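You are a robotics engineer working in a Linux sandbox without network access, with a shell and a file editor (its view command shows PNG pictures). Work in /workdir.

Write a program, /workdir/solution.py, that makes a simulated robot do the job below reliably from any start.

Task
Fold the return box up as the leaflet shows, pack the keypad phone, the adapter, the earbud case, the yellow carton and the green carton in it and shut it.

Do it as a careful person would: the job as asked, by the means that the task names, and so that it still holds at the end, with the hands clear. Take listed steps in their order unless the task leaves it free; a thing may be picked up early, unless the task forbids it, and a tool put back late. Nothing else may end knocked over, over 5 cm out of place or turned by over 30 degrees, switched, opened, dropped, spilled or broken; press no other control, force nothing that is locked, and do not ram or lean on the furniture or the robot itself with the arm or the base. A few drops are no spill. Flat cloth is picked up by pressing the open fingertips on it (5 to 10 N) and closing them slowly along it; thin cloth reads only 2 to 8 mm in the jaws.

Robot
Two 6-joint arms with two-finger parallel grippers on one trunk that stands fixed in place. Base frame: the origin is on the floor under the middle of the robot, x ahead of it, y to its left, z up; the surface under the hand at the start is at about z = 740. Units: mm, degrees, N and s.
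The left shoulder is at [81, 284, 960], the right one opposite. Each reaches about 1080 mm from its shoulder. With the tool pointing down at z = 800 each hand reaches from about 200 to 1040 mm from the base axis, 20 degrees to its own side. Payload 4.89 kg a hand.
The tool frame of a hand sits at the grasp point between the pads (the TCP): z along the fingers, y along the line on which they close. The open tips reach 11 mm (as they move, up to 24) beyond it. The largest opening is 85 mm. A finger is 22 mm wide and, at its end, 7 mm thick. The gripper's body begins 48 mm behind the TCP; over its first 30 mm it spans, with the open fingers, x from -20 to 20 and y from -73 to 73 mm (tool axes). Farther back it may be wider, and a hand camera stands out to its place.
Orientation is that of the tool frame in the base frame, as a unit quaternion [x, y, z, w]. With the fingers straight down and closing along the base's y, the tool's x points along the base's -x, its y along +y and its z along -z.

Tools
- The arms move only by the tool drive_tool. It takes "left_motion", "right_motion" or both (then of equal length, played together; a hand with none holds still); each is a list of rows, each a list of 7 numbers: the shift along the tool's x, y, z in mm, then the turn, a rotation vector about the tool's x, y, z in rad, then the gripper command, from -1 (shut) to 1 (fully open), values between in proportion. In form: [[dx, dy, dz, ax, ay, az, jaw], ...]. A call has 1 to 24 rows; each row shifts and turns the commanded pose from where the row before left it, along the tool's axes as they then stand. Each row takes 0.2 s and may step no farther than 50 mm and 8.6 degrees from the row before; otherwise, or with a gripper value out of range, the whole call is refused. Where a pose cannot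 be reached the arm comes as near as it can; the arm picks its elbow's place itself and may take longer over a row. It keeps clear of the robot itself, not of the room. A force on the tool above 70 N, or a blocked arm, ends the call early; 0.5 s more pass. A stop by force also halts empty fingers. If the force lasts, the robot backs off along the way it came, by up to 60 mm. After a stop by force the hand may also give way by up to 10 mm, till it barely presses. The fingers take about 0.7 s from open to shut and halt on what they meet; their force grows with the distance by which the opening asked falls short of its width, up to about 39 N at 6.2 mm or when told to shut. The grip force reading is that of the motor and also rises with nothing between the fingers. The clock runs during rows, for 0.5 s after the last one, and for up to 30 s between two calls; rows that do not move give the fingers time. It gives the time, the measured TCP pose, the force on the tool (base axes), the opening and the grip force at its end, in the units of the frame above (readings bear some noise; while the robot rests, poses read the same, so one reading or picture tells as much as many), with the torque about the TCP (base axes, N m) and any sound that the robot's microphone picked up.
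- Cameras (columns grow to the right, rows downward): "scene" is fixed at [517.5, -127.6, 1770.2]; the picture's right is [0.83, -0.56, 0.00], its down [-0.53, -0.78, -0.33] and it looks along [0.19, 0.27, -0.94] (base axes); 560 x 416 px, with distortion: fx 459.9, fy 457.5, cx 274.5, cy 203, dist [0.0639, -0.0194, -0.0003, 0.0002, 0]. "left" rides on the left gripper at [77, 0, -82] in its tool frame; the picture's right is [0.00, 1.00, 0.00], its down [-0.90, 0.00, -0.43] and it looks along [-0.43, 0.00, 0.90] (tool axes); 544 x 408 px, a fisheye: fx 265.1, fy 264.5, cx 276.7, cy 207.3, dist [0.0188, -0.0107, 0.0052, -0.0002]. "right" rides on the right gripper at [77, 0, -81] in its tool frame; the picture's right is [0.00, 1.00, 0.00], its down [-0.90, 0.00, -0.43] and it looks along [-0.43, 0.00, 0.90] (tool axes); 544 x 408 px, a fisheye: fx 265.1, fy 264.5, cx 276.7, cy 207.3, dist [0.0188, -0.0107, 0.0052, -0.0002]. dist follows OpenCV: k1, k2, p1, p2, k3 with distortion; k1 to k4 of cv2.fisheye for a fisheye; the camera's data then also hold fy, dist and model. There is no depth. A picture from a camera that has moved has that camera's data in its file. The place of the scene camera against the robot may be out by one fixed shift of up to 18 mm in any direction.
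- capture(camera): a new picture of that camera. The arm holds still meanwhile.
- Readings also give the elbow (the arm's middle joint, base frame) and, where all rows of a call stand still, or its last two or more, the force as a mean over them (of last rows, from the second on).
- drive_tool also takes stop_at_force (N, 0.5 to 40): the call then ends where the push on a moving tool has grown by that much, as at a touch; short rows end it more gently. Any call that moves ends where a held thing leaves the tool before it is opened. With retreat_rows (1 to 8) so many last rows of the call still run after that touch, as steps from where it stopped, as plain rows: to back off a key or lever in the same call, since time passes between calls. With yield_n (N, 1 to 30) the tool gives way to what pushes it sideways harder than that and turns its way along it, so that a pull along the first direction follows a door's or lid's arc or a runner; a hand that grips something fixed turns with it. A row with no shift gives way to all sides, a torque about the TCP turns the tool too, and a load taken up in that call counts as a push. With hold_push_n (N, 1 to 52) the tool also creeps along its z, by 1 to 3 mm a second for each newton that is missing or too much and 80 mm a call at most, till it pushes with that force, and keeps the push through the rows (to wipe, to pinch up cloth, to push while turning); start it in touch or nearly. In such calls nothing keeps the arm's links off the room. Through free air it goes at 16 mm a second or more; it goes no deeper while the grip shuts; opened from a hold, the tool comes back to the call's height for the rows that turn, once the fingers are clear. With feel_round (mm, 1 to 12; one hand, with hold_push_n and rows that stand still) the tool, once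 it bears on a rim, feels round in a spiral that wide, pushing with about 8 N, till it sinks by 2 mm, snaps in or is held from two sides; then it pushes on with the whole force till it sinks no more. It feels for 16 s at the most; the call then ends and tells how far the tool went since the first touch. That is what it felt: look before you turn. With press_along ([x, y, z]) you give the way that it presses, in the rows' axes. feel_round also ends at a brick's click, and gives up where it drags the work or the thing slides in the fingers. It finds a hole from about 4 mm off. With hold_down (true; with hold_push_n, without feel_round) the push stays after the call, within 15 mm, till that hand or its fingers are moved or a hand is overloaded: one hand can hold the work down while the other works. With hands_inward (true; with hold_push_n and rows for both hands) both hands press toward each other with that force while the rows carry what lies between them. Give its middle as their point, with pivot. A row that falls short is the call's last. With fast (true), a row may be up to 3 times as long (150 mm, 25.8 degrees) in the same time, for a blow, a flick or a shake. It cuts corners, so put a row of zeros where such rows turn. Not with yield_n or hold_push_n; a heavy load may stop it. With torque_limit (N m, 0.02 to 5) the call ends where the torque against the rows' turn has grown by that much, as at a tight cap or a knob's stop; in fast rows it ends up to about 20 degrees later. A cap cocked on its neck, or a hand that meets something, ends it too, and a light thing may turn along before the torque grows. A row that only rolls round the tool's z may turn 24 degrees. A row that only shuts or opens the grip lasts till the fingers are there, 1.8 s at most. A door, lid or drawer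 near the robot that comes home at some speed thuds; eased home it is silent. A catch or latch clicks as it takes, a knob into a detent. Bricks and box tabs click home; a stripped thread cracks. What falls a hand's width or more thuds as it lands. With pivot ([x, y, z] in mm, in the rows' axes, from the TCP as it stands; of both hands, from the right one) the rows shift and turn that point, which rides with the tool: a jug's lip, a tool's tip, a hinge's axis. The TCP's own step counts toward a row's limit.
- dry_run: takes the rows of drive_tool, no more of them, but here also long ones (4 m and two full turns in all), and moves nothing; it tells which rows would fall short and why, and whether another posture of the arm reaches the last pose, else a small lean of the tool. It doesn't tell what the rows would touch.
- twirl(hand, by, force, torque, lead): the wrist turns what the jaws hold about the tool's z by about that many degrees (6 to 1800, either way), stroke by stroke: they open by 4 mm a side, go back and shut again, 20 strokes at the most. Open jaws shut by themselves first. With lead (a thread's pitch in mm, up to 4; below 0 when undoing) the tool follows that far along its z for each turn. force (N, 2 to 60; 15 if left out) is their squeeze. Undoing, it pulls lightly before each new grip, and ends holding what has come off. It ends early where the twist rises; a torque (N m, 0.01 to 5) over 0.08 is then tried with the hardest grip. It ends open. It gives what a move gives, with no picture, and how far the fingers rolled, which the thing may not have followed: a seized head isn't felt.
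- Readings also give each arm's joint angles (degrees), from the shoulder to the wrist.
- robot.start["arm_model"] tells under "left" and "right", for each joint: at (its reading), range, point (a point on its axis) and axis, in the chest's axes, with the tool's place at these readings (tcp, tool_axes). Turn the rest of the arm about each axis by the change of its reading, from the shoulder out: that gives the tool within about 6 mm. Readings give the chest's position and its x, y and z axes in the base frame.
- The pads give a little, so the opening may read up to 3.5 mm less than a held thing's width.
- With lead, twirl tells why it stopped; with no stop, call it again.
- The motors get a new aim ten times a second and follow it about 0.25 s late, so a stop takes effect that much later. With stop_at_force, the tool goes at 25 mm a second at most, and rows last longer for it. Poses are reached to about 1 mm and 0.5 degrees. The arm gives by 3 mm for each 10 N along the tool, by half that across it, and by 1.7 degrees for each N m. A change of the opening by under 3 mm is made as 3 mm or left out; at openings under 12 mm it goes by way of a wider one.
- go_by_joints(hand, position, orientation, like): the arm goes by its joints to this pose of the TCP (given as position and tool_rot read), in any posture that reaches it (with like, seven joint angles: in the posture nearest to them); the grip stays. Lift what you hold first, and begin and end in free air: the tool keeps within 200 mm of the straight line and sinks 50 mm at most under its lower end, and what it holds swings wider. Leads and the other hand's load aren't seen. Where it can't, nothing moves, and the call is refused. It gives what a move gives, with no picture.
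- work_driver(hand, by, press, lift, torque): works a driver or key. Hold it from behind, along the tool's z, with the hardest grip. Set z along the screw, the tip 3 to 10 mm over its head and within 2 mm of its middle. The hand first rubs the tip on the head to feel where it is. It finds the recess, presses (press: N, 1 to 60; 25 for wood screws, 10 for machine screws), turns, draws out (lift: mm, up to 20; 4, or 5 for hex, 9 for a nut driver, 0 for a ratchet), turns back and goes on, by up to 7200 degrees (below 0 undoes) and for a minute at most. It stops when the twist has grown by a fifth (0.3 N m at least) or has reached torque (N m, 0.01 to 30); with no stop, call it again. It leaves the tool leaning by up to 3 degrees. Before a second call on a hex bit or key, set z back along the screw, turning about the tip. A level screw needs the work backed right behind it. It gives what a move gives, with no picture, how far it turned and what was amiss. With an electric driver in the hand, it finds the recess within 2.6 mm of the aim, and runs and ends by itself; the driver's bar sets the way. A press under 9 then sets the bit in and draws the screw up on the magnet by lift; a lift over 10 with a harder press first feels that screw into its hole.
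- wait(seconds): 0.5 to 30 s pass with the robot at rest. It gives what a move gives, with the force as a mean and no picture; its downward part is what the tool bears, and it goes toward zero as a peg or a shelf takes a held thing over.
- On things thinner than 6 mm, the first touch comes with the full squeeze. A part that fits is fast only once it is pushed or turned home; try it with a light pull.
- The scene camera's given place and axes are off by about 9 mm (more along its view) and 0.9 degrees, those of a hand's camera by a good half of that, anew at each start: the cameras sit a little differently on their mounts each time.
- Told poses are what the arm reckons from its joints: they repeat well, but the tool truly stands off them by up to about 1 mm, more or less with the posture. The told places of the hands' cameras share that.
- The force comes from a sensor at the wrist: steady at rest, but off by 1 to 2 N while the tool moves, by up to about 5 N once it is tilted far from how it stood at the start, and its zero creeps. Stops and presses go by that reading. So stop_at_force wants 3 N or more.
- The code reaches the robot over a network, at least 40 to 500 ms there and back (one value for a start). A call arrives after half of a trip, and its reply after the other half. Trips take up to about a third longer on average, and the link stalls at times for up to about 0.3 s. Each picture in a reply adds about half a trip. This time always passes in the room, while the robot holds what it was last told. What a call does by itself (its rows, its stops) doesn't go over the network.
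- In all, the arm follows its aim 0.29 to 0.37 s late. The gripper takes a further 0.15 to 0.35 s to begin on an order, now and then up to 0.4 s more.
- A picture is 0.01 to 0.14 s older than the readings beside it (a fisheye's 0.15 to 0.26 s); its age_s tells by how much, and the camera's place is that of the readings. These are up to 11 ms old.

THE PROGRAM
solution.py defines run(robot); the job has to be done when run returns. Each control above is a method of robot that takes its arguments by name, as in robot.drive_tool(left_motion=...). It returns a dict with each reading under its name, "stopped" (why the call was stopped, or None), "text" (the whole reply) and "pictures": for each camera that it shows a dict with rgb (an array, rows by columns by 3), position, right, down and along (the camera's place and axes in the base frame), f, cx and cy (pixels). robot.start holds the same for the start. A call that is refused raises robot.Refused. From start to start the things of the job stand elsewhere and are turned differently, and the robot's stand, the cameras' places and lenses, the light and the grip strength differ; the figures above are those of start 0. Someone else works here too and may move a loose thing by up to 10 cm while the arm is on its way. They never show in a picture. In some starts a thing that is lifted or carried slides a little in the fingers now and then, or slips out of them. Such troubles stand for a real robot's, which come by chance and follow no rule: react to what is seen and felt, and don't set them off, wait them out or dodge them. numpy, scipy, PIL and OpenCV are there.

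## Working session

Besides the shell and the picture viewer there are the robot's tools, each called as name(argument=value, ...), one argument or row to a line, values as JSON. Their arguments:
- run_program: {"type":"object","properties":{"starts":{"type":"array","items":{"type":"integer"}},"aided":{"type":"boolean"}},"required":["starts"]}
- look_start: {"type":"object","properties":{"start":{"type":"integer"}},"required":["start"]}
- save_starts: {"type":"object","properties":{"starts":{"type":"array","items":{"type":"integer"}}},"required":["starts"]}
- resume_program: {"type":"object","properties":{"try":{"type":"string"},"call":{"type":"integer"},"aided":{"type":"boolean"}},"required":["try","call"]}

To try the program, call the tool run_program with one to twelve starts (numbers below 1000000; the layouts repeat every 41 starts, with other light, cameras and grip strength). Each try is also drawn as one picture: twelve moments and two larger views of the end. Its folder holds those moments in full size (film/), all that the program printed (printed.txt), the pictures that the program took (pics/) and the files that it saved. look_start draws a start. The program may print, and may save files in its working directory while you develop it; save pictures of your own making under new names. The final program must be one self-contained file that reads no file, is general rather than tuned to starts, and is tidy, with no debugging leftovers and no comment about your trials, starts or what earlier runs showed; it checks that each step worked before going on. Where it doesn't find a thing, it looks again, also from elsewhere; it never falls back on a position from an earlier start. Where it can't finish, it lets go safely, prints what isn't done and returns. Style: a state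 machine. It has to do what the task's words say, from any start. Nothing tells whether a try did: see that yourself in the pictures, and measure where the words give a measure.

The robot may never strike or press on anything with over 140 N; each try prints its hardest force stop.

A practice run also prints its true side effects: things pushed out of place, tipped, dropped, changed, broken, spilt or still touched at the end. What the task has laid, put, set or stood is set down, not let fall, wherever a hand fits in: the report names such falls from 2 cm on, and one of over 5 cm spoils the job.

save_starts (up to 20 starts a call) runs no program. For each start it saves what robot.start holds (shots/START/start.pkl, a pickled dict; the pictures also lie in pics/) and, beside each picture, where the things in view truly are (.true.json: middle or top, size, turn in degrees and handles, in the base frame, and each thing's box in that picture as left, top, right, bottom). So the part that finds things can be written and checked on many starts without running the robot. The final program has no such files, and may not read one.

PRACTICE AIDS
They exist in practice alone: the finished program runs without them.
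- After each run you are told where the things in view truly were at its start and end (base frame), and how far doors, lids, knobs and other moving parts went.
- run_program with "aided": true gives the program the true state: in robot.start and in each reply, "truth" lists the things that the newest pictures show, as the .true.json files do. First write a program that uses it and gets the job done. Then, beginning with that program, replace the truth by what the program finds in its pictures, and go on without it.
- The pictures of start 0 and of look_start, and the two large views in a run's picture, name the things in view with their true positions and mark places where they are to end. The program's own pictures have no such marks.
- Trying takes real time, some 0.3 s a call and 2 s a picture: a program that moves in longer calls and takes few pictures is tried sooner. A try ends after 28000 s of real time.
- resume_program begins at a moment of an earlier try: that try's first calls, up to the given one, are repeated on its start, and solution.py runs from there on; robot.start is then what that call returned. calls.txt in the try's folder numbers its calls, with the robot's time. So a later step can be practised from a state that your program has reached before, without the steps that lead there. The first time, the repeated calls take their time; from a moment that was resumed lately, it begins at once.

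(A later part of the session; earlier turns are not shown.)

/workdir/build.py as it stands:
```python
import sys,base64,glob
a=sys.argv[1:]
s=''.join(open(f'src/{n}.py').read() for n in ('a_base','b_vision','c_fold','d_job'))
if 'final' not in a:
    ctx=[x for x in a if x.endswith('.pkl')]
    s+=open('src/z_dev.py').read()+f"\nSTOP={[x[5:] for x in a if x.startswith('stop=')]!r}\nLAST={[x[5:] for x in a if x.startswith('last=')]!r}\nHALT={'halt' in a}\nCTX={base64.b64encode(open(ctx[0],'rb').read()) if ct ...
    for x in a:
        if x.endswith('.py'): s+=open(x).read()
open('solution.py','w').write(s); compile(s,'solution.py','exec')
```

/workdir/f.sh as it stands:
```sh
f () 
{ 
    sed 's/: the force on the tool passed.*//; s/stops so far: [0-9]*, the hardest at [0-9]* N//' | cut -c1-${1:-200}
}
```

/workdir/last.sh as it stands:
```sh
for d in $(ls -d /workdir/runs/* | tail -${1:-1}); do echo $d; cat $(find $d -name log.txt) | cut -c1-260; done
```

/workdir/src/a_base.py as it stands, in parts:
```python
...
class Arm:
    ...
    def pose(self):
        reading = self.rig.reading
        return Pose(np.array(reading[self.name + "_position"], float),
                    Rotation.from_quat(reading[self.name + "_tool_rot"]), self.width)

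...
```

```bash
cd /workdir; . ./f.sh; bash last.sh | sed -n '/^192 /,$p' | grep -v -E "look|withdraw|bear_on" | sed 's/[a-z]*_front_wall//; s/; the commanded pose.*one//' | f 190
```

```text
192 [343]   r[39.9 -52.4 53.4] F[0.4 -0.1 11.4] w28  IW=15 WT=99
193 [345]   r[40.0 -50.6 51.6] F[1.0 3.1 11.2] w26  IW=28 LFE=93 RFE=93
194 [346]   r[40.1 -45.8 31.7] F[-0.1 3.1 5.9] w29  IW=49 LFE=91 RFE=91
195 [348]   r[40.4 -48.3 30.6] F[-0.6 6.3 3.0] w25 g5  IW=57
196 [350]   r[40.2 -49.5 30.6] F[-3.7 10.9 1.1] w24 g14  FW=88 IW=61 WT=97
197 [351]   r[40.3 -50.4 30.6] F[-3.7 15.1 -0.2] w23 g18  IW=66 WT=93
198 [353]   r[40.3 -52.9 31.0] F[-3.5 14.4 0.0] w20 g17  IW=79 WT=85 box[-1.4 0.5]-1.0
199 [354]   r[40.4 -52.8 31.1] F[-0.3 1.6 0.1] w20 g17   box[-1.4 0.5]-1.0
200 [356] lift  l[-53.7 8.7 75.1] F[-0.9 -0.9 -1.0] w0   box[-1.4 0.5]-1.0
201 [359]   l[-74.0 -46.4 100.6] F[-0.5 -0.3 -0.6] w34  IW=81 WT=83 box[-1.4 1.5]-1.0
202 [361]   l[-74.0 -48.6 29.0] F[-0.4 -0.5 -0.8] w30   box[-1.4 1.5]-1.0
203 [363]   l[-74.2 -52.8 29.7] F[-0.3 2.4 -0.1] w20  IW=84 WT=81
204 [365]   l[-74.5 -56.0 29.4] F[-1.7 4.1 -0.9] w10 g20  FW=90 IW=109 WT=71 box[-2.4 2.5]1.0
205 [367]   l[-74.4 -58.3 29.6] F[-1.8 2.7 -1.0] w10 g21 r[40.4 -55.9 30.9] F[0.7 -2.7 1.7] w10 g22   box[-2.4 0.5]1.0
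206 [369]   l[-74.4 -58.2 29.6] F[-0.3 0.1 -1.0] w30 r[40.5 -56.3 31.7] F[-0.5 0.1 0.4] w30  IW=102 WT=77 box[-2.4 -0.5]1.0
207 [370]   l[-74.7 -58.6 94.0] F[-0.4 -0.6 -0.6] w30 r[40.4 -56.4 96.0] F[-0.2 0.4 -0.2] w30   box[-2.4 -0.5]1.0
208 [371] lift  l[-74.6 -58.4 114.0] F[-0.3 -0.4 -0.8] w30   box[-2.4 -0.5]1.0
211 [377] seat_tabs  r[55.3 -52.8 94.6] F[-0.7 -0.4 -0.4] w0   box[-2.4 -0.5]1.0
212 [378] seat_tabs  r[55.1 -52.4 80.1] F[-0.5 0.5 0.0] w0   box[-2.4 -0.5]1.0
213 [380] seat_tabs  r[54.8 -52.3 68.8] F[-0.5 -0.1 1.2] w0 heard: click, click | stopped in row IW=98 WT=81 box[-2.4 -0.5]1.0
214 [380] seat_tabs  r[55.2 -52.6 94.2] F[-0.5 -0.0 -0.4] w0   box[-2.4 -0.5]1.0
215 [384] watch_box  r[79.3 9.8 204.9] F[-0.7 0.6 0.2] w0   box[-2.4 -0.5]1.0
END 383.8 FW=90 IW=98 LBE=87 LFE=91 LS=91 RBE=87 RFE=91 RS=91 WT=81
```

```bash
cd /workdir; python build.py; cat > sum.sh <<'E'
for d in /workdir/runs/$1*; do echo "$(basename $d): $(grep -E '^END' $d/log.txt)"; grep -B1 '!!!' $d/log.txt | grep -v '^--' | sed 's/: the force on the tool passed.*//; s/stops so far: [0-9]*, the hardest at [0-9]* N//; s/; the commanded pose.*one//' | cut -c1-170 | head -${2:-6}; done
E
```

```text
(no output)
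```

run_program(
  starts=[43,54,60,64,30,73,12,31],
  aided=true,
)

```text
start 43: the program ran to its end; ended at 795 s after 417 calls; force stops 0; side effects: none; picture: runs/053_start43/film.png
truly, at the start (base frame, mm): return box middle [736.0, -80.0, 741.0], turned -20.0 degrees; keypad phone middle [739.0, -345.0, 748.0], turned 64.0 degrees; return box inside top [736.0, -78.0, 743.0], turned -20.0 degrees; adapter middle [868.0, 233.0, 749.0], turned -111.0 degrees; earbud case middle [793.0, 313.0, 749.0], turned -61.0 degrees; yellow carton middle [628.0, -328.0, 749.0], turned 40.0 degrees; green carton middle [598.0, 134.0, 748.0], turned 171.0 degrees; return box left front ear middle [574.0, -110.0, 741.0], turned to 0.0 degrees (shut 90.0, open 0.0); return box inner wall middle [692.0, -201.0, 741.0], turned to -0.0 degrees (shut 90.0, open 0.0); return box wall top middle [700.0, -179.0, 741.0], turned to -0.0 degrees (shut 90.0, open 0.0); return box front wall middle [708.0, -156.0, 741.0], turned to -0.0 degrees (shut 90.0, open 0.0); return box left lid wing middle [666.0, 115.0, 741.0], turned to 0.0 degrees (shut 90.0, open 0.0); return box left back ear middle [629.0, 44.0, 741.0], turned to 0.0 degrees (shut 90.0, open 0.0); return box left side middle [602.0, -32.0, 741.0], turned to 0.0 degrees (shut 90.0, open 0.0); return box right front ear middle [841.0, -206.0, 741.0], turned to 0.0 degrees (shut 90.0, open 0.0); return box lid middle [789.0, 68.0, 741.0], turned to -0.0 degrees (shut 90.0, open 0.0)
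truly, at the end (base frame, mm): return box middle [645.0, 2.0, 741.0], turned -90.0 degrees; keypad phone middle [672.0, -48.0, 751.0], turned 0.0 degrees; return box inside top [647.0, 2.0, 743.0], turned -90.0 degrees; adapter middle [624.0, 4.0, 752.0], turned -179.0 degrees; earbud case middle [625.0, 73.0, 752.0], turned -89.0 degrees; yellow carton middle [673.0, 55.0, 752.0], turned 1.0 degrees; green carton middle [625.0, -68.0, 751.0], turned -180.0 degrees; return box left side middle [645.0, 123.0, 762.0], turned to 90.7 degrees (shut 90.0, open 0.0); return box right side middle [646.0, -119.0, 762.0], turned to 90.7 degrees (shut 90.0, open 0.0); return box left lid wing middle [650.0, 117.0, 764.0], turned to 97.9 degrees (shut 90.0, open 0.0); return box right lid wing middle [652.0, -115.0, 764.0], turned to 90.7 degrees (shut 90.0, open 0.0); return box left back ear middle [702.0, 101.0, 762.0], turned to 89.4 degrees (shut 90.0, open 0.0); return box right back ear middle [704.0, -95.0, 762.0], turned to 89.4 degrees (shut 90.0, open 0.0); return box wall top middle [588.0, 2.0, 783.0], turned to 81.5 degrees (shut 90.0, open 0.0); return box inner wall middle [592.0, 2.0, 763.0], turned to 97.4 degrees (shut 90.0, open 0.0); return box front wall middle [585.0, 2.0, 762.0], turned to 89.3 degrees (shut 90.0, open 0.0)
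truly, parts that move: return box left front ear turns from 90 (shut) to 0 (open) degrees: 0 at the start, -77.9 to 156.1 on the way, 89.5 at the end; return box inner wall turns from 90 (shut) to 0 (open) degrees: -0 at the start, -0 to 109 on the way, 97.4 at the end; return box wall top turns from 90 (shut) to 0 (open) degrees: -0 at the start, -0.7 to 98.7 on the way, 81.5 at the end; return box front wall turns from 90 (shut) to 0 (open) degrees: -0 at the start, -0.1 to 93 on the way, 89.3 at the end; return box left lid wing turns from 90 (shut) to 0 (open) degrees: 0 at the start, 0 to 172 on the way, 97.9 at the end; return box left back ear turns from 90 (shut) to 0 (open) degrees: 0 at the start, -77.9 to 157.6 on the way, 89.4 at the end; return box left side turns from 90 (shut) to 0 (open) degrees: 0 at the start, 0 to 160.5 on the way, 90.7 at the end; return box right front ear turns from 90 (shut) to 0 (open) degrees: 0 at the start, -78.2 to 154.9 on the way, 89.5 at the end
Trouble in packing the things: the yellow carton isn't where it was
Trouble in packing the things: the green carton isn't squarely in the fingers
Trouble in packing the things: the green carton isn't where it was
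The box is folded, packed and shut.

start 54: the program ran to its end; ended at 876 s after 498 calls; force stops 0; side effects: none; picture: runs/053_start54/film.png
truly, at the start (base frame, mm): return box middle [639.0, -25.0, 741.0], turned 120.0 degrees; keypad phone middle [560.0, -276.0, 748.0], turned -67.0 degrees; return box inside top [637.0, -26.0, 743.0], turned 120.0 degrees; adapter middle [798.0, 176.0, 749.0], turned -131.0 degrees; earbud case middle [716.0, 250.0, 749.0], turned 1.0 degrees; yellow carton middle [726.0, -275.0, 749.0], turned -172.0 degrees; green carton middle [549.0, 192.0, 748.0], turned 76.0 degrees; return box right side middle [568.0, 99.0, 741.0], turned to 0.0 degrees (shut 90.0, open 0.0); return box right front ear middle [641.0, 139.0, 741.0], turned to 0.0 degrees (shut 90.0, open 0.0); return box right back ear middle [499.0, 59.0, 741.0], turned to 0.0 degrees (shut 90.0, open 0.0); return box left back ear middle [638.0, -188.0, 741.0], turned to 0.0 degrees (shut 90.0, open 0.0); return box right lid wing middle [434.0, 11.0, 741.0], turned to 0.0 degrees (shut 90.0, open 0.0); return box left lid wing middle [565.0, -219.0, 741.0], turned to 0.0 degrees (shut 90.0, open 0.0); return box left side middle [709.0, -149.0, 741.0], turned to 0.0 degrees (shut 90.0, open 0.0); return box front wall middle [709.0, 15.0, 741.0], turned to -0.0 degrees (shut 90.0, open 0.0); return box back wall middle [568.0, -65.0, 741.0], turned to -0.0 degrees (shut 90.0, open 0.0)
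truly, at the end (base frame, mm): return box middle [629.0, 1.0, 741.0], turned -88.0 degrees; keypad phone middle [658.0, -46.0, 751.0], turned 2.0 degrees; return box inside top [631.0, 2.0, 743.0], turned -88.0 degrees; adapter middle [607.0, 4.0, 752.0], turned -179.0 degrees; earbud case middle [606.0, 73.0, 752.0], turned 92.0 degrees; yellow carton middle [657.0, 58.0, 752.0], turned -177.0 degrees; green carton middle [609.0, -70.0, 751.0], turned 2.0 degrees; return box left side middle [625.0, 123.0, 762.0], turned to 90.6 degrees (shut 90.0, open 0.0); return box left lid wing middle [631.0, 117.0, 764.0], turned to 97.8 degrees (shut 90.0, open 0.0); return box right side middle [633.0, -120.0, 762.0], turned to 90.6 degrees (shut 90.0, open 0.0); return box right lid wing middle [638.0, -115.0, 764.0], turned to 89.9 degrees (shut 90.0, open 0.0); return box left back ear middle [683.0, 101.0, 762.0], turned to 89.3 degrees (shut 90.0, open 0.0); return box right back ear middle [690.0, -95.0, 762.0], turned to 89.3 degrees (shut 90.0, open 0.0); return box wall top middle [572.0, 0.0, 783.0], turned to 82.3 degrees (shut 90.0, open 0.0); return box lid middle [636.0, 2.0, 779.0], turned to 96.2 degrees (shut 90.0, open 0.0); return box inner wall middle [575.0, 0.0, 763.0], turned to 96.7 degrees (shut 90.0, open 0.0)
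truly, parts that move: return box right side turns from 90 (shut) to 0 (open) degrees: 0 at the start, 0 to 160.6 on the way, 90.6 at the end; return box right front ear turns from 90 (shut) to 0 (open) degrees: 0 at the start, -78.2 to 155.7 on the way, 89.5 at the end; return box right back ear turns from 90 (shut) to 0 (open) degrees: 0 at the start, -78.2 to 155.6 on the way, 89.3 at the end; return box left back ear turns from 90 (shut) to 0 (open) degrees: 0 at the start, -77.6 to 157.3 on the way, 89.3 at the end; return box right lid wing turns from 90 (shut) to 0 (open) degrees: 0 at the start, 0 to 172 on the way, 89.9 at the end; return box left lid wing turns from 90 (shut) to 0 (open) degrees: 0 at the start, 0 to 172 on the way, 97.8 at the end; return box left side turns from 90 (shut) to 0 (open) degrees: 0 at the start, 0 to 160.4 on the way, 90.6 at the end; return box front wall turns from 90 (shut) to 0 (open) degrees: -0 at the start, -0 to 93.5 on the way, 89.3 at the end
Trouble in clearing room for the blank: the earbud case slipped out of the fingers
The box is folded, packed and shut.

start 60: the program ran to its end; ended at 1274 s after 645 calls; force stops 0; side effects: none; picture: runs/053_start60/film.png
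truly, at the start (base frame, mm): return box middle [783.0, -90.0, 741.0], turned -88.0 degrees; keypad phone middle [716.0, -331.0, 748.0], turned -85.0 degrees; return box inside top [784.0, -90.0, 743.0], turned -88.0 degrees; adapter middle [1046.0, 118.0, 749.0], turned -92.0 degrees; earbud case middle [854.0, 160.0, 749.0], turned -159.0 degrees; yellow carton middle [843.0, -455.0, 749.0], turned -117.0 degrees; green carton middle [683.0, 147.0, 748.0], turned -122.0 degrees; return box right front ear middle [705.0, -235.0, 741.0], turned to 0.0 degrees (shut 90.0, open 0.0); return box right side middle [788.0, -232.0, 741.0], turned to 0.0 degrees (shut 90.0, open 0.0); return box left front ear middle [694.0, 49.0, 741.0], turned to 0.0 degrees (shut 90.0, open 0.0); return box left side middle [777.0, 52.0, 741.0], turned to 0.0 degrees (shut 90.0, open 0.0); return box right back ear middle [869.0, -229.0, 741.0], turned to 0.0 degrees (shut 90.0, open 0.0); return box left back ear middle [858.0, 55.0, 741.0], turned to 0.0 degrees (shut 90.0, open 0.0); return box wall top middle [678.0, -94.0, 741.0], turned to -0.0 degrees (shut 90.0, open 0.0); return box front wall middle [701.0, -93.0, 741.0], turned to -0.0 degrees (shut 90.0, open 0.0); return box inner wall middle [654.0, -95.0, 741.0], turned to -0.0 degrees (shut 90.0, open 0.0)
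truly, at the end (base frame, mm): return box middle [705.0, 0.0, 741.0], turned -91.0 degrees; keypad phone middle [731.0, -51.0, 751.0], turned -1.0 degrees; return box inside top [707.0, 0.0, 743.0], turned -91.0 degrees; adapter middle [1046.0, 118.0, 749.0], turned -92.0 degrees; earbud case middle [855.0, 240.0, 749.0], turned -157.0 degrees; yellow carton middle [736.0, 54.0, 752.0], turned 179.0 degrees; green carton middle [682.0, -71.0, 751.0], turned 179.0 degrees; return box right side middle [704.0, -121.0, 762.0], turned to 90.3 degrees (shut 90.0, open 0.0); return box left side middle [706.0, 122.0, 762.0], turned to 90.3 degrees (shut 90.0, open 0.0); return box right lid wing middle [826.0, -118.0, 820.0], turned to 90.0 degrees (shut 90.0, open 0.0); return box right back ear middle [762.0, -98.0, 762.0], turned to 88.5 degrees (shut 90.0, open 0.0); return box left back ear middle [764.0, 98.0, 762.0], turned to 87.1 degrees (shut 90.0, open 0.0); return box left lid wing middle [829.0, 113.0, 820.0], turned to 100.2 degrees (shut 90.0, open 0.0); return box wall top middle [647.0, 1.0, 783.0], turned to 82.4 degrees (shut 90.0, open 0.0); return box front wall middle [644.0, 1.0, 762.0], turned to 89.3 degrees (shut 90.0, open 0.0); return box inner wall middle [651.0, 1.0, 763.0], turned to 96.5 degrees (shut 90.0, open 0.0)
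truly, parts that move: return box right front ear turns from 90 (shut) to 0 (open) degrees: 0 at the start, -77 to 157.3 on the way, 89.5 at the end; return box right side turns from 90 (shut) to 0 (open) degrees: 0 at the start, 0 to 160.2 on the way, 90.3 at the end; return box left front ear turns from 90 (shut) to 0 (open) degrees: 0 at the start, -78.2 to 157.1 on the way, 89.5 at the end; return box left side turns from 90 (shut) to 0 (open) degrees: 0 at the start, 0 to 160.6 on the way, 90.3 at the end; return box right back ear turns from 90 (shut) to 0 (open) degrees: 0 at the start, -77 to 159 on the way, 88.5 at the end; return box left back ear turns from 90 (shut) to 0 (open) degrees: 0 at the start, -78.1 to 156.4 on the way, 87.1 at the end; return box wall top turns from 90 (shut) to 0 (open) degrees: -0 at the start, -0.1 to 98.9 on the way, 82.4 at the end; return box front wall turns from 90 (shut) to 0 (open) degrees: -0 at the start, -0 to 94.1 on the way, 89.3 at the end
Not done: packing the things; shutting the lid
Not in the box: adapter, earbud case

start 64: the program ran to its end; ended at 916 s after 552 calls; force stops 0; side effects: none; picture: runs/053_start64/film.png
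truly, at the start (base frame, mm): return box middle [821.0, 37.0, 741.0], turned 106.0 degrees; keypad phone middle [808.0, -225.0, 748.0], turned -76.0 degrees; return box inside top [820.0, 36.0, 743.0], turned 106.0 degrees; adapter middle [930.0, 263.0, 749.0], turned 68.0 degrees; earbud case middle [899.0, 343.0, 749.0], turned 87.0 degrees; yellow carton middle [1048.0, -183.0, 749.0], turned 115.0 degrees; green carton middle [764.0, 257.0, 748.0], turned 155.0 degrees; return box right back ear middle [704.0, 150.0, 741.0], turned to 0.0 degrees (shut 90.0, open 0.0); return box left lid wing middle [705.0, -135.0, 741.0], turned to 0.0 degrees (shut 90.0, open 0.0); return box right lid wing middle [631.0, 119.0, 741.0], turned to 0.0 degrees (shut 90.0, open 0.0); return box right side middle [782.0, 173.0, 741.0], turned to 0.0 degrees (shut 90.0, open 0.0); return box left back ear middle [784.0, -122.0, 741.0], turned to 0.0 degrees (shut 90.0, open 0.0); return box lid flap middle [602.0, -27.0, 741.0], turned to 0.0 degrees (shut 90.0, open 0.0); return box right front ear middle [861.0, 196.0, 741.0], turned to 0.0 degrees (shut 90.0, open 0.0); return box lid middle [670.0, -7.0, 741.0], turned to 0.0 degrees (shut 90.0, open 0.0); return box left side middle [861.0, -100.0, 741.0], turned to 0.0 degrees (shut 90.0, open 0.0)
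truly, at the end (base frame, mm): return box middle [711.0, 2.0, 741.0], turned -91.0 degrees; keypad phone middle [735.0, -48.0, 751.0], turned -1.0 degrees; return box inside top [712.0, 2.0, 743.0], turned -91.0 degrees; adapter middle [691.0, 5.0, 752.0], turned 179.0 degrees; earbud case middle [693.0, 74.0, 752.0], turned 89.0 degrees; yellow carton middle [740.0, 54.0, 752.0], turned 179.0 degrees; green carton middle [688.0, -67.0, 751.0], turned 179.0 degrees; return box left side middle [713.0, 123.0, 762.0], turned to 91.3 degrees (shut 90.0, open 0.0); return box right side middle [708.0, -119.0, 762.0], turned to 91.5 degrees (shut 90.0, open 0.0); return box left lid wing middle [718.0, 117.0, 764.0], turned to 97.6 degrees (shut 90.0, open 0.0); return box right lid wing middle [714.0, -115.0, 764.0], turned to 90.1 degrees (shut 90.0, open 0.0); return box left back ear middle [770.0, 98.0, 761.0], turned to 89.4 degrees (shut 90.0, open 0.0); return box right back ear middle [766.0, -97.0, 761.0], turned to 89.4 degrees (shut 90.0, open 0.0); return box wall top middle [653.0, 3.0, 783.0], turned to 83.1 degrees (shut 90.0, open 0.0); return box front wall middle [650.0, 3.0, 762.0], turned to 89.3 degrees (shut 90.0, open 0.0); return box inner wall middle [657.0, 3.0, 763.0], turned to 95.8 degrees (shut 90.0, open 0.0)
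truly, parts that move: return box right back ear turns from 90 (shut) to 0 (open) degrees: 0 at the start, -77.7 to 158.1 on the way, 89.4 at the end; return box left lid wing turns from 90 (shut) to 0 (open) degrees: 0 at the start, 0 to 172 on the way, 97.6 at the end; return box right lid wing turns from 90 (shut) to 0 (open) degrees: 0 at the start, 0 to 172 on the way, 90.1 at the end; return box right side turns from 90 (shut) to 0 (open) degrees: 0 at the start, 0 to 160.5 on the way, 91.5 at the end; return box left back ear turns from 90 (shut) to 0 (open) degrees: 0 at the start, -77.4 to 158.1 on the way, 89.4 at the end; return box lid flap turns from 90 (shut) to 0 (open) degrees: 0 at the start, 0 to 105.1 on the way, 83.2 at the end; return box right front ear turns from 90 (shut) to 0 (open) degrees: 0 at the start, -77.7 to 157.3 on the way, 89.5 at the end; return box lid turns from 90 (shut) to 0 (open) degrees: 0 at the start, -3.4 to 96.2 on the way, 96.2 at the end
Trouble in packing the things: the adapter isn't where it was
Trouble in packing the things: the adapter isn't where it was
Trouble in packing the things: the adapter isn't where it was
Trouble in packing the things: the adapter isn't where it was
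Trouble in packing the things: the adapter isn't where it was
Trouble in packing the things: the adapter isn't where it was
Trouble in packing the things: the adapter isn't where it was
The box is folded, packed and shut.

start 30: the program ran to its end; ended at 852 s after 419 calls; force stops 0; side effects: none; picture: runs/053_start30/film.png
truly, at the start (base frame, mm): return box middle [620.0, -64.0, 741.0], turned -104.0 degrees; keypad phone middle [695.0, -329.0, 748.0], turned -70.0 degrees; return box inside top [621.0, -65.0, 743.0], turned -104.0 degrees; adapter middle [687.0, 151.0, 749.0], turned -57.0 degrees; earbud case middle [677.0, 225.0, 749.0], turned -26.0 degrees; yellow carton middle [631.0, -439.0, 749.0], turned 86.0 degrees; green carton middle [799.0, 112.0, 748.0], turned -153.0 degrees; return box left side middle [653.0, 74.0, 741.0], turned to 0.0 degrees (shut 90.0, open 0.0); return box left front ear middle [572.0, 93.0, 741.0], turned to 0.0 degrees (shut 90.0, open 0.0); return box left back ear middle [731.0, 55.0, 741.0], turned to 0.0 degrees (shut 90.0, open 0.0); return box right side middle [586.0, -203.0, 741.0], turned to 0.0 degrees (shut 90.0, open 0.0); return box left lid wing middle [806.0, 26.0, 741.0], turned to 0.0 degrees (shut 90.0, open 0.0); return box right front ear middle [506.0, -183.0, 741.0], turned to 0.0 degrees (shut 90.0, open 0.0); return box right back ear middle [665.0, -221.0, 741.0], turned to 0.0 degrees (shut 90.0, open 0.0); return box front wall middle [541.0, -45.0, 741.0], turned to -0.0 degrees (shut 90.0, open 0.0); return box wall top middle [517.0, -40.0, 741.0], turned to -0.0 degrees (shut 90.0, open 0.0)
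truly, at the end (base frame, mm): return box middle [631.0, 1.0, 741.0], turned -90.0 degrees; keypad phone middle [657.0, -49.0, 751.0], turned 0.0 degrees; return box inside top [632.0, 1.0, 743.0], turned -90.0 degrees; adapter middle [610.0, 4.0, 752.0], turned 0.0 degrees; earbud case middle [611.0, 73.0, 752.0], turned -89.0 degrees; yellow carton middle [660.0, 58.0, 752.0], turned 0.0 degrees; green carton middle [609.0, -68.0, 751.0], turned -180.0 degrees; return box left side middle [631.0, 122.0, 762.0], turned to 90.5 degrees (shut 90.0, open 0.0); return box right side middle [630.0, -121.0, 762.0], turned to 90.5 degrees (shut 90.0, open 0.0); return box right lid wing middle [636.0, -116.0, 764.0], turned to 90.4 degrees (shut 90.0, open 0.0); return box left lid wing middle [636.0, 116.0, 764.0], turned to 98.3 degrees (shut 90.0, open 0.0); return box left back ear middle [688.0, 98.0, 762.0], turned to 89.3 degrees (shut 90.0, open 0.0); return box right back ear middle [688.0, -97.0, 762.0], turned to 89.3 degrees (shut 90.0, open 0.0); return box wall top middle [573.0, 1.0, 783.0], turned to 81.7 degrees (shut 90.0, open 0.0); return box lid middle [638.0, 1.0, 779.0], turned to 96.2 degrees (shut 90.0, open 0.0); return box inner wall middle [577.0, 1.0, 763.0], turned to 97.2 degrees (shut 90.0, open 0.0)
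truly, parts that move: return box left side turns from 90 (shut) to 0 (open) degrees: 0 at the start, 0 to 160.5 on the way, 90.5 at the end; return box left front ear turns from 90 (shut) to 0 (open) degrees: 0 at the start, -77.7 to 158.8 on the way, 89.5 at the end; return box left back ear turns from 90 (shut) to 0 (open) degrees: 0 at the start, -77.7 to 159.1 on the way, 89.3 at the end; return box right side turns from 90 (shut) to 0 (open) degrees: 0 at the start, 0 to 160.3 on the way, 90.5 at the end; return box left lid wing turns from 90 (shut) to 0 (open) degrees: 0 at the start, 0 to 172 on the way, 98.3 at the end; return box right front ear turns from 90 (shut) to 0 (open) degrees: 0 at the start, -77.4 to 154.7 on the way, 89.5 at the end; return box right back ear turns from 90 (shut) to 0 (open) degrees: 0 at the start, -77.4 to 157 on the way, 89.3 at the end; return box front wall turns from 90 (shut) to 0 (open) degrees: -0 at the start, -0 to 93.3 on the way, 89.3 at the end
Trouble in packing the things: the earbud case slipped out of the fingers
The box is folded, packed and shut.

start 73: the program ran to its end; ended at 822 s after 424 calls; force stops 0; side effects: none; picture: runs/053_start73/film.png
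truly, at the start (base frame, mm): return box middle [775.0, -87.0, 741.0], turned -87.0 degrees; keypad phone middle [681.0, -302.0, 748.0], turned 166.0 degrees; return box inside top [777.0, -87.0, 743.0], turned -87.0 degrees; adapter middle [834.0, 284.0, 749.0], turned 14.0 degrees; earbud case middle [773.0, 188.0, 749.0], turned -149.0 degrees; yellow carton middle [988.0, -294.0, 749.0], turned 43.0 degrees; green carton middle [999.0, 141.0, 748.0], turned 115.0 degrees; return box right front ear middle [701.0, -234.0, 741.0], turned to 0.0 degrees (shut 90.0, open 0.0); return box inner wall middle [647.0, -95.0, 741.0], turned to -0.0 degrees (shut 90.0, open 0.0); return box wall top middle [671.0, -93.0, 741.0], turned to -0.0 degrees (shut 90.0, open 0.0); return box front wall middle [694.0, -92.0, 741.0], turned to -0.0 degrees (shut 90.0, open 0.0); return box left front ear middle [685.0, 50.0, 741.0], turned to 0.0 degrees (shut 90.0, open 0.0); return box right side middle [784.0, -229.0, 741.0], turned to 0.0 degrees (shut 90.0, open 0.0); return box left side middle [767.0, 55.0, 741.0], turned to 0.0 degrees (shut 90.0, open 0.0); return box left back ear middle [848.0, 59.0, 741.0], turned to 0.0 degrees (shut 90.0, open 0.0); return box right back ear middle [864.0, -224.0, 741.0], turned to 0.0 degrees (shut 90.0, open 0.0)
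truly, at the end (base frame, mm): return box middle [711.0, 1.0, 741.0], turned -91.0 degrees; keypad phone middle [736.0, -48.0, 751.0], turned 180.0 degrees; return box inside top [713.0, 1.0, 743.0], turned -91.0 degrees; adapter middle [691.0, 4.0, 752.0], turned -1.0 degrees; earbud case middle [692.0, 72.0, 752.0], turned -91.0 degrees; yellow carton middle [741.0, 54.0, 752.0], turned -1.0 degrees; green carton middle [689.0, -68.0, 751.0], turned 180.0 degrees; return box left side middle [712.0, 123.0, 762.0], turned to 89.8 degrees (shut 90.0, open 0.0); return box right side middle [710.0, -120.0, 762.0], turned to 89.8 degrees (shut 90.0, open 0.0); return box left lid wing middle [718.0, 116.0, 764.0], turned to 98.0 degrees (shut 90.0, open 0.0); return box right lid wing middle [716.0, -116.0, 764.0], turned to 89.9 degrees (shut 90.0, open 0.0); return box left back ear middle [770.0, 99.0, 762.0], turned to 89.3 degrees (shut 90.0, open 0.0); return box right back ear middle [768.0, -97.0, 762.0], turned to 89.3 degrees (shut 90.0, open 0.0); return box wall top middle [654.0, 2.0, 783.0], turned to 81.7 degrees (shut 90.0, open 0.0); return box front wall middle [650.0, 2.0, 762.0], turned to 89.3 degrees (shut 90.0, open 0.0); return box inner wall middle [657.0, 2.0, 763.0], turned to 97.2 degrees (shut 90.0, open 0.0)
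truly, parts that move: return box right front ear turns from 90 (shut) to 0 (open) degrees: 0 at the start, -77.9 to 157.9 on the way, 89.5 at the end; return box inner wall turns from 90 (shut) to 0 (open) degrees: -0 at the start, -0 to 108.3 on the way, 97.2 at the end; return box wall top turns from 90 (shut) to 0 (open) degrees: -0 at the start, -0 to 97.4 on the way, 81.7 at the end; return box front wall turns from 90 (shut) to 0 (open) degrees: -0 at the start, -0 to 93.6 on the way, 89.3 at the end; return box left front ear turns from 90 (shut) to 0 (open) degrees: 0 at the start, -77.6 to 156.1 on the way, 89.5 at the end; return box right side turns from 90 (shut) to 0 (open) degrees: 0 at the start, 0 to 160.5 on the way, 89.8 at the end; return box left side turns from 90 (shut) to 0 (open) degrees: 0 at the start, 0 to 160.4 on the way, 89.8 at the end; return box left back ear turns from 90 (shut) to 0 (open) degrees: 0 at the start, -77.5 to 156 on the way, 89.3 at the end
Trouble in creasing the lid's flap: the flap slipped off the finger
The box is folded, packed and shut.

start 12: the program ran to its end; ended at 738 s after 412 calls; force stops 0; side effects: none; picture: runs/053_start12/film.png
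truly, at the start (base frame, mm): return box middle [696.0, 146.0, 741.0], turned 154.0 degrees; keypad phone middle [694.0, -218.0, 748.0], turned -92.0 degrees; return box inside top [695.0, 145.0, 743.0], turned 154.0 degrees; adapter middle [789.0, 344.0, 749.0], turned -168.0 degrees; earbud case middle [854.0, 448.0, 749.0], turned 166.0 degrees; yellow carton middle [800.0, -149.0, 749.0], turned -127.0 degrees; green carton middle [676.0, 423.0, 748.0], turned -140.0 degrees; return box lid flap middle [594.0, -59.0, 741.0], turned to 0.0 degrees (shut 90.0, open 0.0); return box lid middle [626.0, 5.0, 741.0], turned to 0.0 degrees (shut 90.0, open 0.0); return box left lid wing middle [743.0, -56.0, 741.0], turned to 0.0 degrees (shut 90.0, open 0.0); return box back wall middle [660.0, 73.0, 741.0], turned to -0.0 degrees (shut 90.0, open 0.0); return box right lid wing middle [507.0, 61.0, 741.0], turned to 0.0 degrees (shut 90.0, open 0.0); return box left back ear middle [787.0, 11.0, 741.0], turned to 0.0 degrees (shut 90.0, open 0.0); return box right back ear middle [533.0, 137.0, 741.0], turned to 0.0 degrees (shut 90.0, open 0.0); return box right front ear middle [605.0, 283.0, 741.0], turned to 0.0 degrees (shut 90.0, open 0.0); return box left side middle [823.0, 83.0, 741.0], turned to 0.0 degrees (shut 90.0, open 0.0)
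truly, at the end (base frame, mm): return box middle [632.0, 2.0, 741.0], turned -91.0 degrees; keypad phone middle [657.0, -48.0, 751.0], turned 179.0 degrees; return box inside top [634.0, 2.0, 743.0], turned -91.0 degrees; adapter middle [611.0, 4.0, 752.0], turned 180.0 degrees; earbud case middle [614.0, 73.0, 752.0], turned 90.0 degrees; yellow carton middle [661.0, 56.0, 752.0], turned 179.0 degrees; green carton middle [610.0, -68.0, 751.0], turned 180.0 degrees; return box left side middle [633.0, 123.0, 762.0], turned to 90.9 degrees (shut 90.0, open 0.0); return box right side middle [631.0, -119.0, 762.0], turned to 90.8 degrees (shut 90.0, open 0.0); return box left lid wing middle [639.0, 117.0, 764.0], turned to 97.5 degrees (shut 90.0, open 0.0); return box right lid wing middle [636.0, -115.0, 764.0], turned to 90.4 degrees (shut 90.0, open 0.0); return box left back ear middle [690.0, 99.0, 762.0], turned to 89.4 degrees (shut 90.0, open 0.0); return box right back ear middle [689.0, -96.0, 762.0], turned to 89.4 degrees (shut 90.0, open 0.0); token rest middle [767.0, -662.0, 749.0], turned -90.0 degrees; return box wall top middle [574.0, 3.0, 783.0], turned to 82.8 degrees (shut 90.0, open 0.0); return box lid middle [639.0, 2.0, 779.0], turned to 96.2 degrees (shut 90.0, open 0.0)
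truly, parts that move: return box lid flap turns from 90 (shut) to 0 (open) degrees: 0 at the start, -0.1 to 105.6 on the way, 83.2 at the end; return box lid turns from 90 (shut) to 0 (open) degrees: 0 at the start, -3.6 to 96.2 on the way, 96.2 at the end; return box left lid wing turns from 90 (shut) to 0 (open) degrees: 0 at the start, 0 to 172 on the way, 97.5 at the end; return box back wall turns from 90 (shut) to 0 (open) degrees: -0 at the start, -0.2 to 90.6 on the way, 87.2 at the end; return box right lid wing turns from 90 (shut) to 0 (open) degrees: 0 at the start, 0 to 172 on the way, 90.4 at the end; return box left back ear turns from 90 (shut) to 0 (open) degrees: 0 at the start, -77.2 to 156.6 on the way, 89.4 at the end; return box right back ear turns from 90 (shut) to 0 (open) degrees: 0 at the start, -77.2 to 157.8 on the way, 89.4 at the end; return box right front ear turns from 90 (shut) to 0 (open) degrees: 0 at the start, -77.2 to 156.6 on the way, 89.5 at the end
Trouble in clearing room for the blank: the yellow carton isn't squarely in the fingers
Trouble in clearing room for the blank: the yellow carton isn't where it was
The box is folded, packed and shut.

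start 31: the program ran to its end; ended at 693 s after 362 calls; force stops 0; side effects: none; picture: runs/053_start31/film.png
truly, at the start (base frame, mm): return box middle [691.0, -33.0, 741.0], turned -124.0 degrees; keypad phone middle [597.0, -419.0, 748.0], turned -166.0 degrees; return box inside top [692.0, -34.0, 743.0], turned -124.0 degrees; adapter middle [672.0, 264.0, 749.0], turned -150.0 degrees; earbud case middle [600.0, 210.0, 749.0], turned 93.0 degrees; yellow carton middle [878.0, -357.0, 749.0], turned -120.0 degrees; green carton middle [818.0, 251.0, 748.0], turned -37.0 degrees; return box right side middle [611.0, -151.0, 741.0], turned to 0.0 degrees (shut 90.0, open 0.0); return box right back ear middle [678.0, -196.0, 741.0], turned to 0.0 degrees (shut 90.0, open 0.0); return box right front ear middle [543.0, -105.0, 741.0], turned to -0.0 degrees (shut 90.0, open 0.0); return box right lid wing middle [750.0, -232.0, 741.0], turned to 0.0 degrees (shut 90.0, open 0.0); return box inner wall middle [584.0, 38.0, 741.0], turned to -0.0 degrees (shut 90.0, open 0.0); return box left front ear middle [701.0, 131.0, 741.0], turned to 0.0 degrees (shut 90.0, open 0.0); return box wall top middle [603.0, 25.0, 741.0], turned to -0.0 degrees (shut 90.0, open 0.0); return box front wall middle [623.0, 12.0, 741.0], turned to -0.0 degrees (shut 90.0, open 0.0); return box back wall middle [758.0, -79.0, 741.0], turned to -0.0 degrees (shut 90.0, open 0.0)
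truly, at the end (base frame, mm): return box middle [655.0, 1.0, 741.0], turned -91.0 degrees; keypad phone middle [681.0, -49.0, 751.0], turned 180.0 degrees; return box inside top [657.0, 1.0, 743.0], turned -91.0 degrees; adapter middle [634.0, 4.0, 752.0], turned 180.0 degrees; earbud case middle [637.0, 72.0, 752.0], turned 90.0 degrees; yellow carton middle [684.0, 54.0, 752.0], turned 179.0 degrees; green carton middle [633.0, -68.0, 751.0], turned -1.0 degrees; return box left side middle [657.0, 123.0, 762.0], turned to 90.4 degrees (shut 90.0, open 0.0); return box right side middle [654.0, -120.0, 762.0], turned to 90.4 degrees (shut 90.0, open 0.0); return box left lid wing middle [662.0, 116.0, 764.0], turned to 98.2 degrees (shut 90.0, open 0.0); return box right lid wing middle [659.0, -116.0, 764.0], turned to 90.6 degrees (shut 90.0, open 0.0); return box left back ear middle [714.0, 99.0, 762.0], turned to 89.3 degrees (shut 90.0, open 0.0); return box right back ear middle [712.0, -97.0, 762.0], turned to 89.3 degrees (shut 90.0, open 0.0); return box wall top middle [598.0, 2.0, 783.0], turned to 82.5 degrees (shut 90.0, open 0.0); return box front wall middle [595.0, 2.0, 762.0], turned to 89.3 degrees (shut 90.0, open 0.0); return box inner wall middle [602.0, 2.0, 763.0], turned to 96.5 degrees (shut 90.0, open 0.0)
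truly, parts that move: return box right side turns from 90 (shut) to 0 (open) degrees: 0 at the start, 0 to 160.5 on the way, 90.4 at the end; return box right back ear turns from 90 (shut) to 0 (open) degrees: 0 at the start, -77.9 to 157.2 on the way, 89.3 at the end; return box right front ear turns from 90 (shut) to 0 (open) degrees: -0 at the start, -77.9 to 155.5 on the way, 89.5 at the end; return box right lid wing turns from 90 (shut) to 0 (open) degrees: 0 at the start, 0 to 172 on the way, 90.6 at the end; return box inner wall turns from 90 (shut) to 0 (open) degrees: -0 at the start, -0 to 109.1 on the way, 96.5 at the end; return box left front ear turns from 90 (shut) to 0 (open) degrees: 0 at the start, -77.6 to 156.5 on the way, 89.5 at the end; return box wall top turns from 90 (shut) to 0 (open) degrees: -0 at the start, -0.2 to 98.6 on the way, 82.5 at the end; return box front wall turns from 90 (shut) to 0 (open) degrees: -0 at the start, -0 to 93.3 on the way, 89.3 at the end
The box is folded, packed and shut.
```

```bash
cd /workdir; bash sum.sh 053
```

```text
053_start12: END 737.9 BW=87 FW=90 IW=97 L=96 LBE=89 LF=83 LFE=90 LLW=98 LS=91 RBE=90 RFE=90 RLW=90 RS=91 WT=82
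46 [68] grip  r[-223.0 218.2 26.8] F[-0.1 0.2 -0.3] w0  
!!! the yellow carton isn't squarely in the fingers
52 [75] look right12 
!!! the yellow carton isn't where it was
053_start30: END 852.2 BW=86 FW=90 IW=97 L=96 LBE=89 LF=83 LFE=91 LLW=98 LS=91 RBE=90 RFE=91 RLW=90 RS=91 WT=82
357 [731] carry  l[-220.2 -5.7 74.2] F[-0.6 -0.1 -0.2] w28 stopped in row 8 (left hand): the held thing left the tool 
!!! the earbud case slipped out of the fingers
053_start31: END 692.7 BW=86 FW=89 IW=97 L=96 LBE=90 LF=83 LFE=90 LLW=98 LS=91 RBE=90 RFE=91 RLW=90 RS=91 WT=82
053_start43: END 795.2 BW=87 FW=89 IW=98 L=96 LBE=89 LF=83 LFE=90 LLW=98 LS=91 RBE=90 RFE=90 RLW=90 RS=91 WT=81
297 [579] look right33 
!!! the yellow carton isn't where it was
325 [630] grip  l[-250.3 -33.5 23.8] F[0.3 -0.5 0.0] w0  
!!! the green carton isn't squarely in the fingers
334 [642] look left39 
!!! the green carton isn't where it was
053_start54: END 875.6 BW=87 FW=90 IW=97 L=96 LBE=89 LF=83 LFE=90 LLW=98 LS=90 RBE=90 RFE=90 RLW=90 RS=90 WT=82
118 [184] carry  l[122.8 -200.5 55.9] F[-0.0 0.5 0.3] w40  
!!! the earbud case slipped out of the fingers
053_start60: END 1273.5 BW=42 FW=90 IW=96 L=3 LBE=87 LF=53 LFE=90 LLW=100 LS=90 RBE=89 RFE=90 RLW=90 RS=90 WT=82
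053_start64: END 916.1 BW=86 FW=89 IW=97 L=96 LBE=89 LF=83 LFE=90 LLW=99 LS=91 RBE=90 RFE=90 RLW=90 RS=92 WT=82
383 [657] withdraw  l[-375.7 -157.0 239.7] F[0.2 0.3 1.3] w0 r[384.9 -140.2 238.8] F[-0.1 0.6 -0.1] w0  
!!! the adapter isn't where it was
400 [680] withdraw  l[-376.8 -157.6 239.2] F[-0.0 0.1 0.9] w0 r[383.1 -141.8 239.2] F[-0.2 0.8 -0.3] w0  
!!! the adapter isn't where it was
417 [706] withdraw  l[-376.2 -156.9 240.4] F[-0.7 -0.4 0.5] w0 r[383.9 -140.7 239.5] F[-0.1 0.1 -0.5] w0  
!!! the adapter isn't where it was
053_start73: END 821.4 BW=87 FW=90 IW=98 L=96 LBE=89 LF=83 LFE=90 LLW=98 LS=90 RBE=90 RFE=90 RLW=90 RS=90 WT=81
226 [433] crease_flap  r[77.7 239.9 104.2] F[-0.3 0.4 0.3] w0  
!!! the flap slipped off the finger
```

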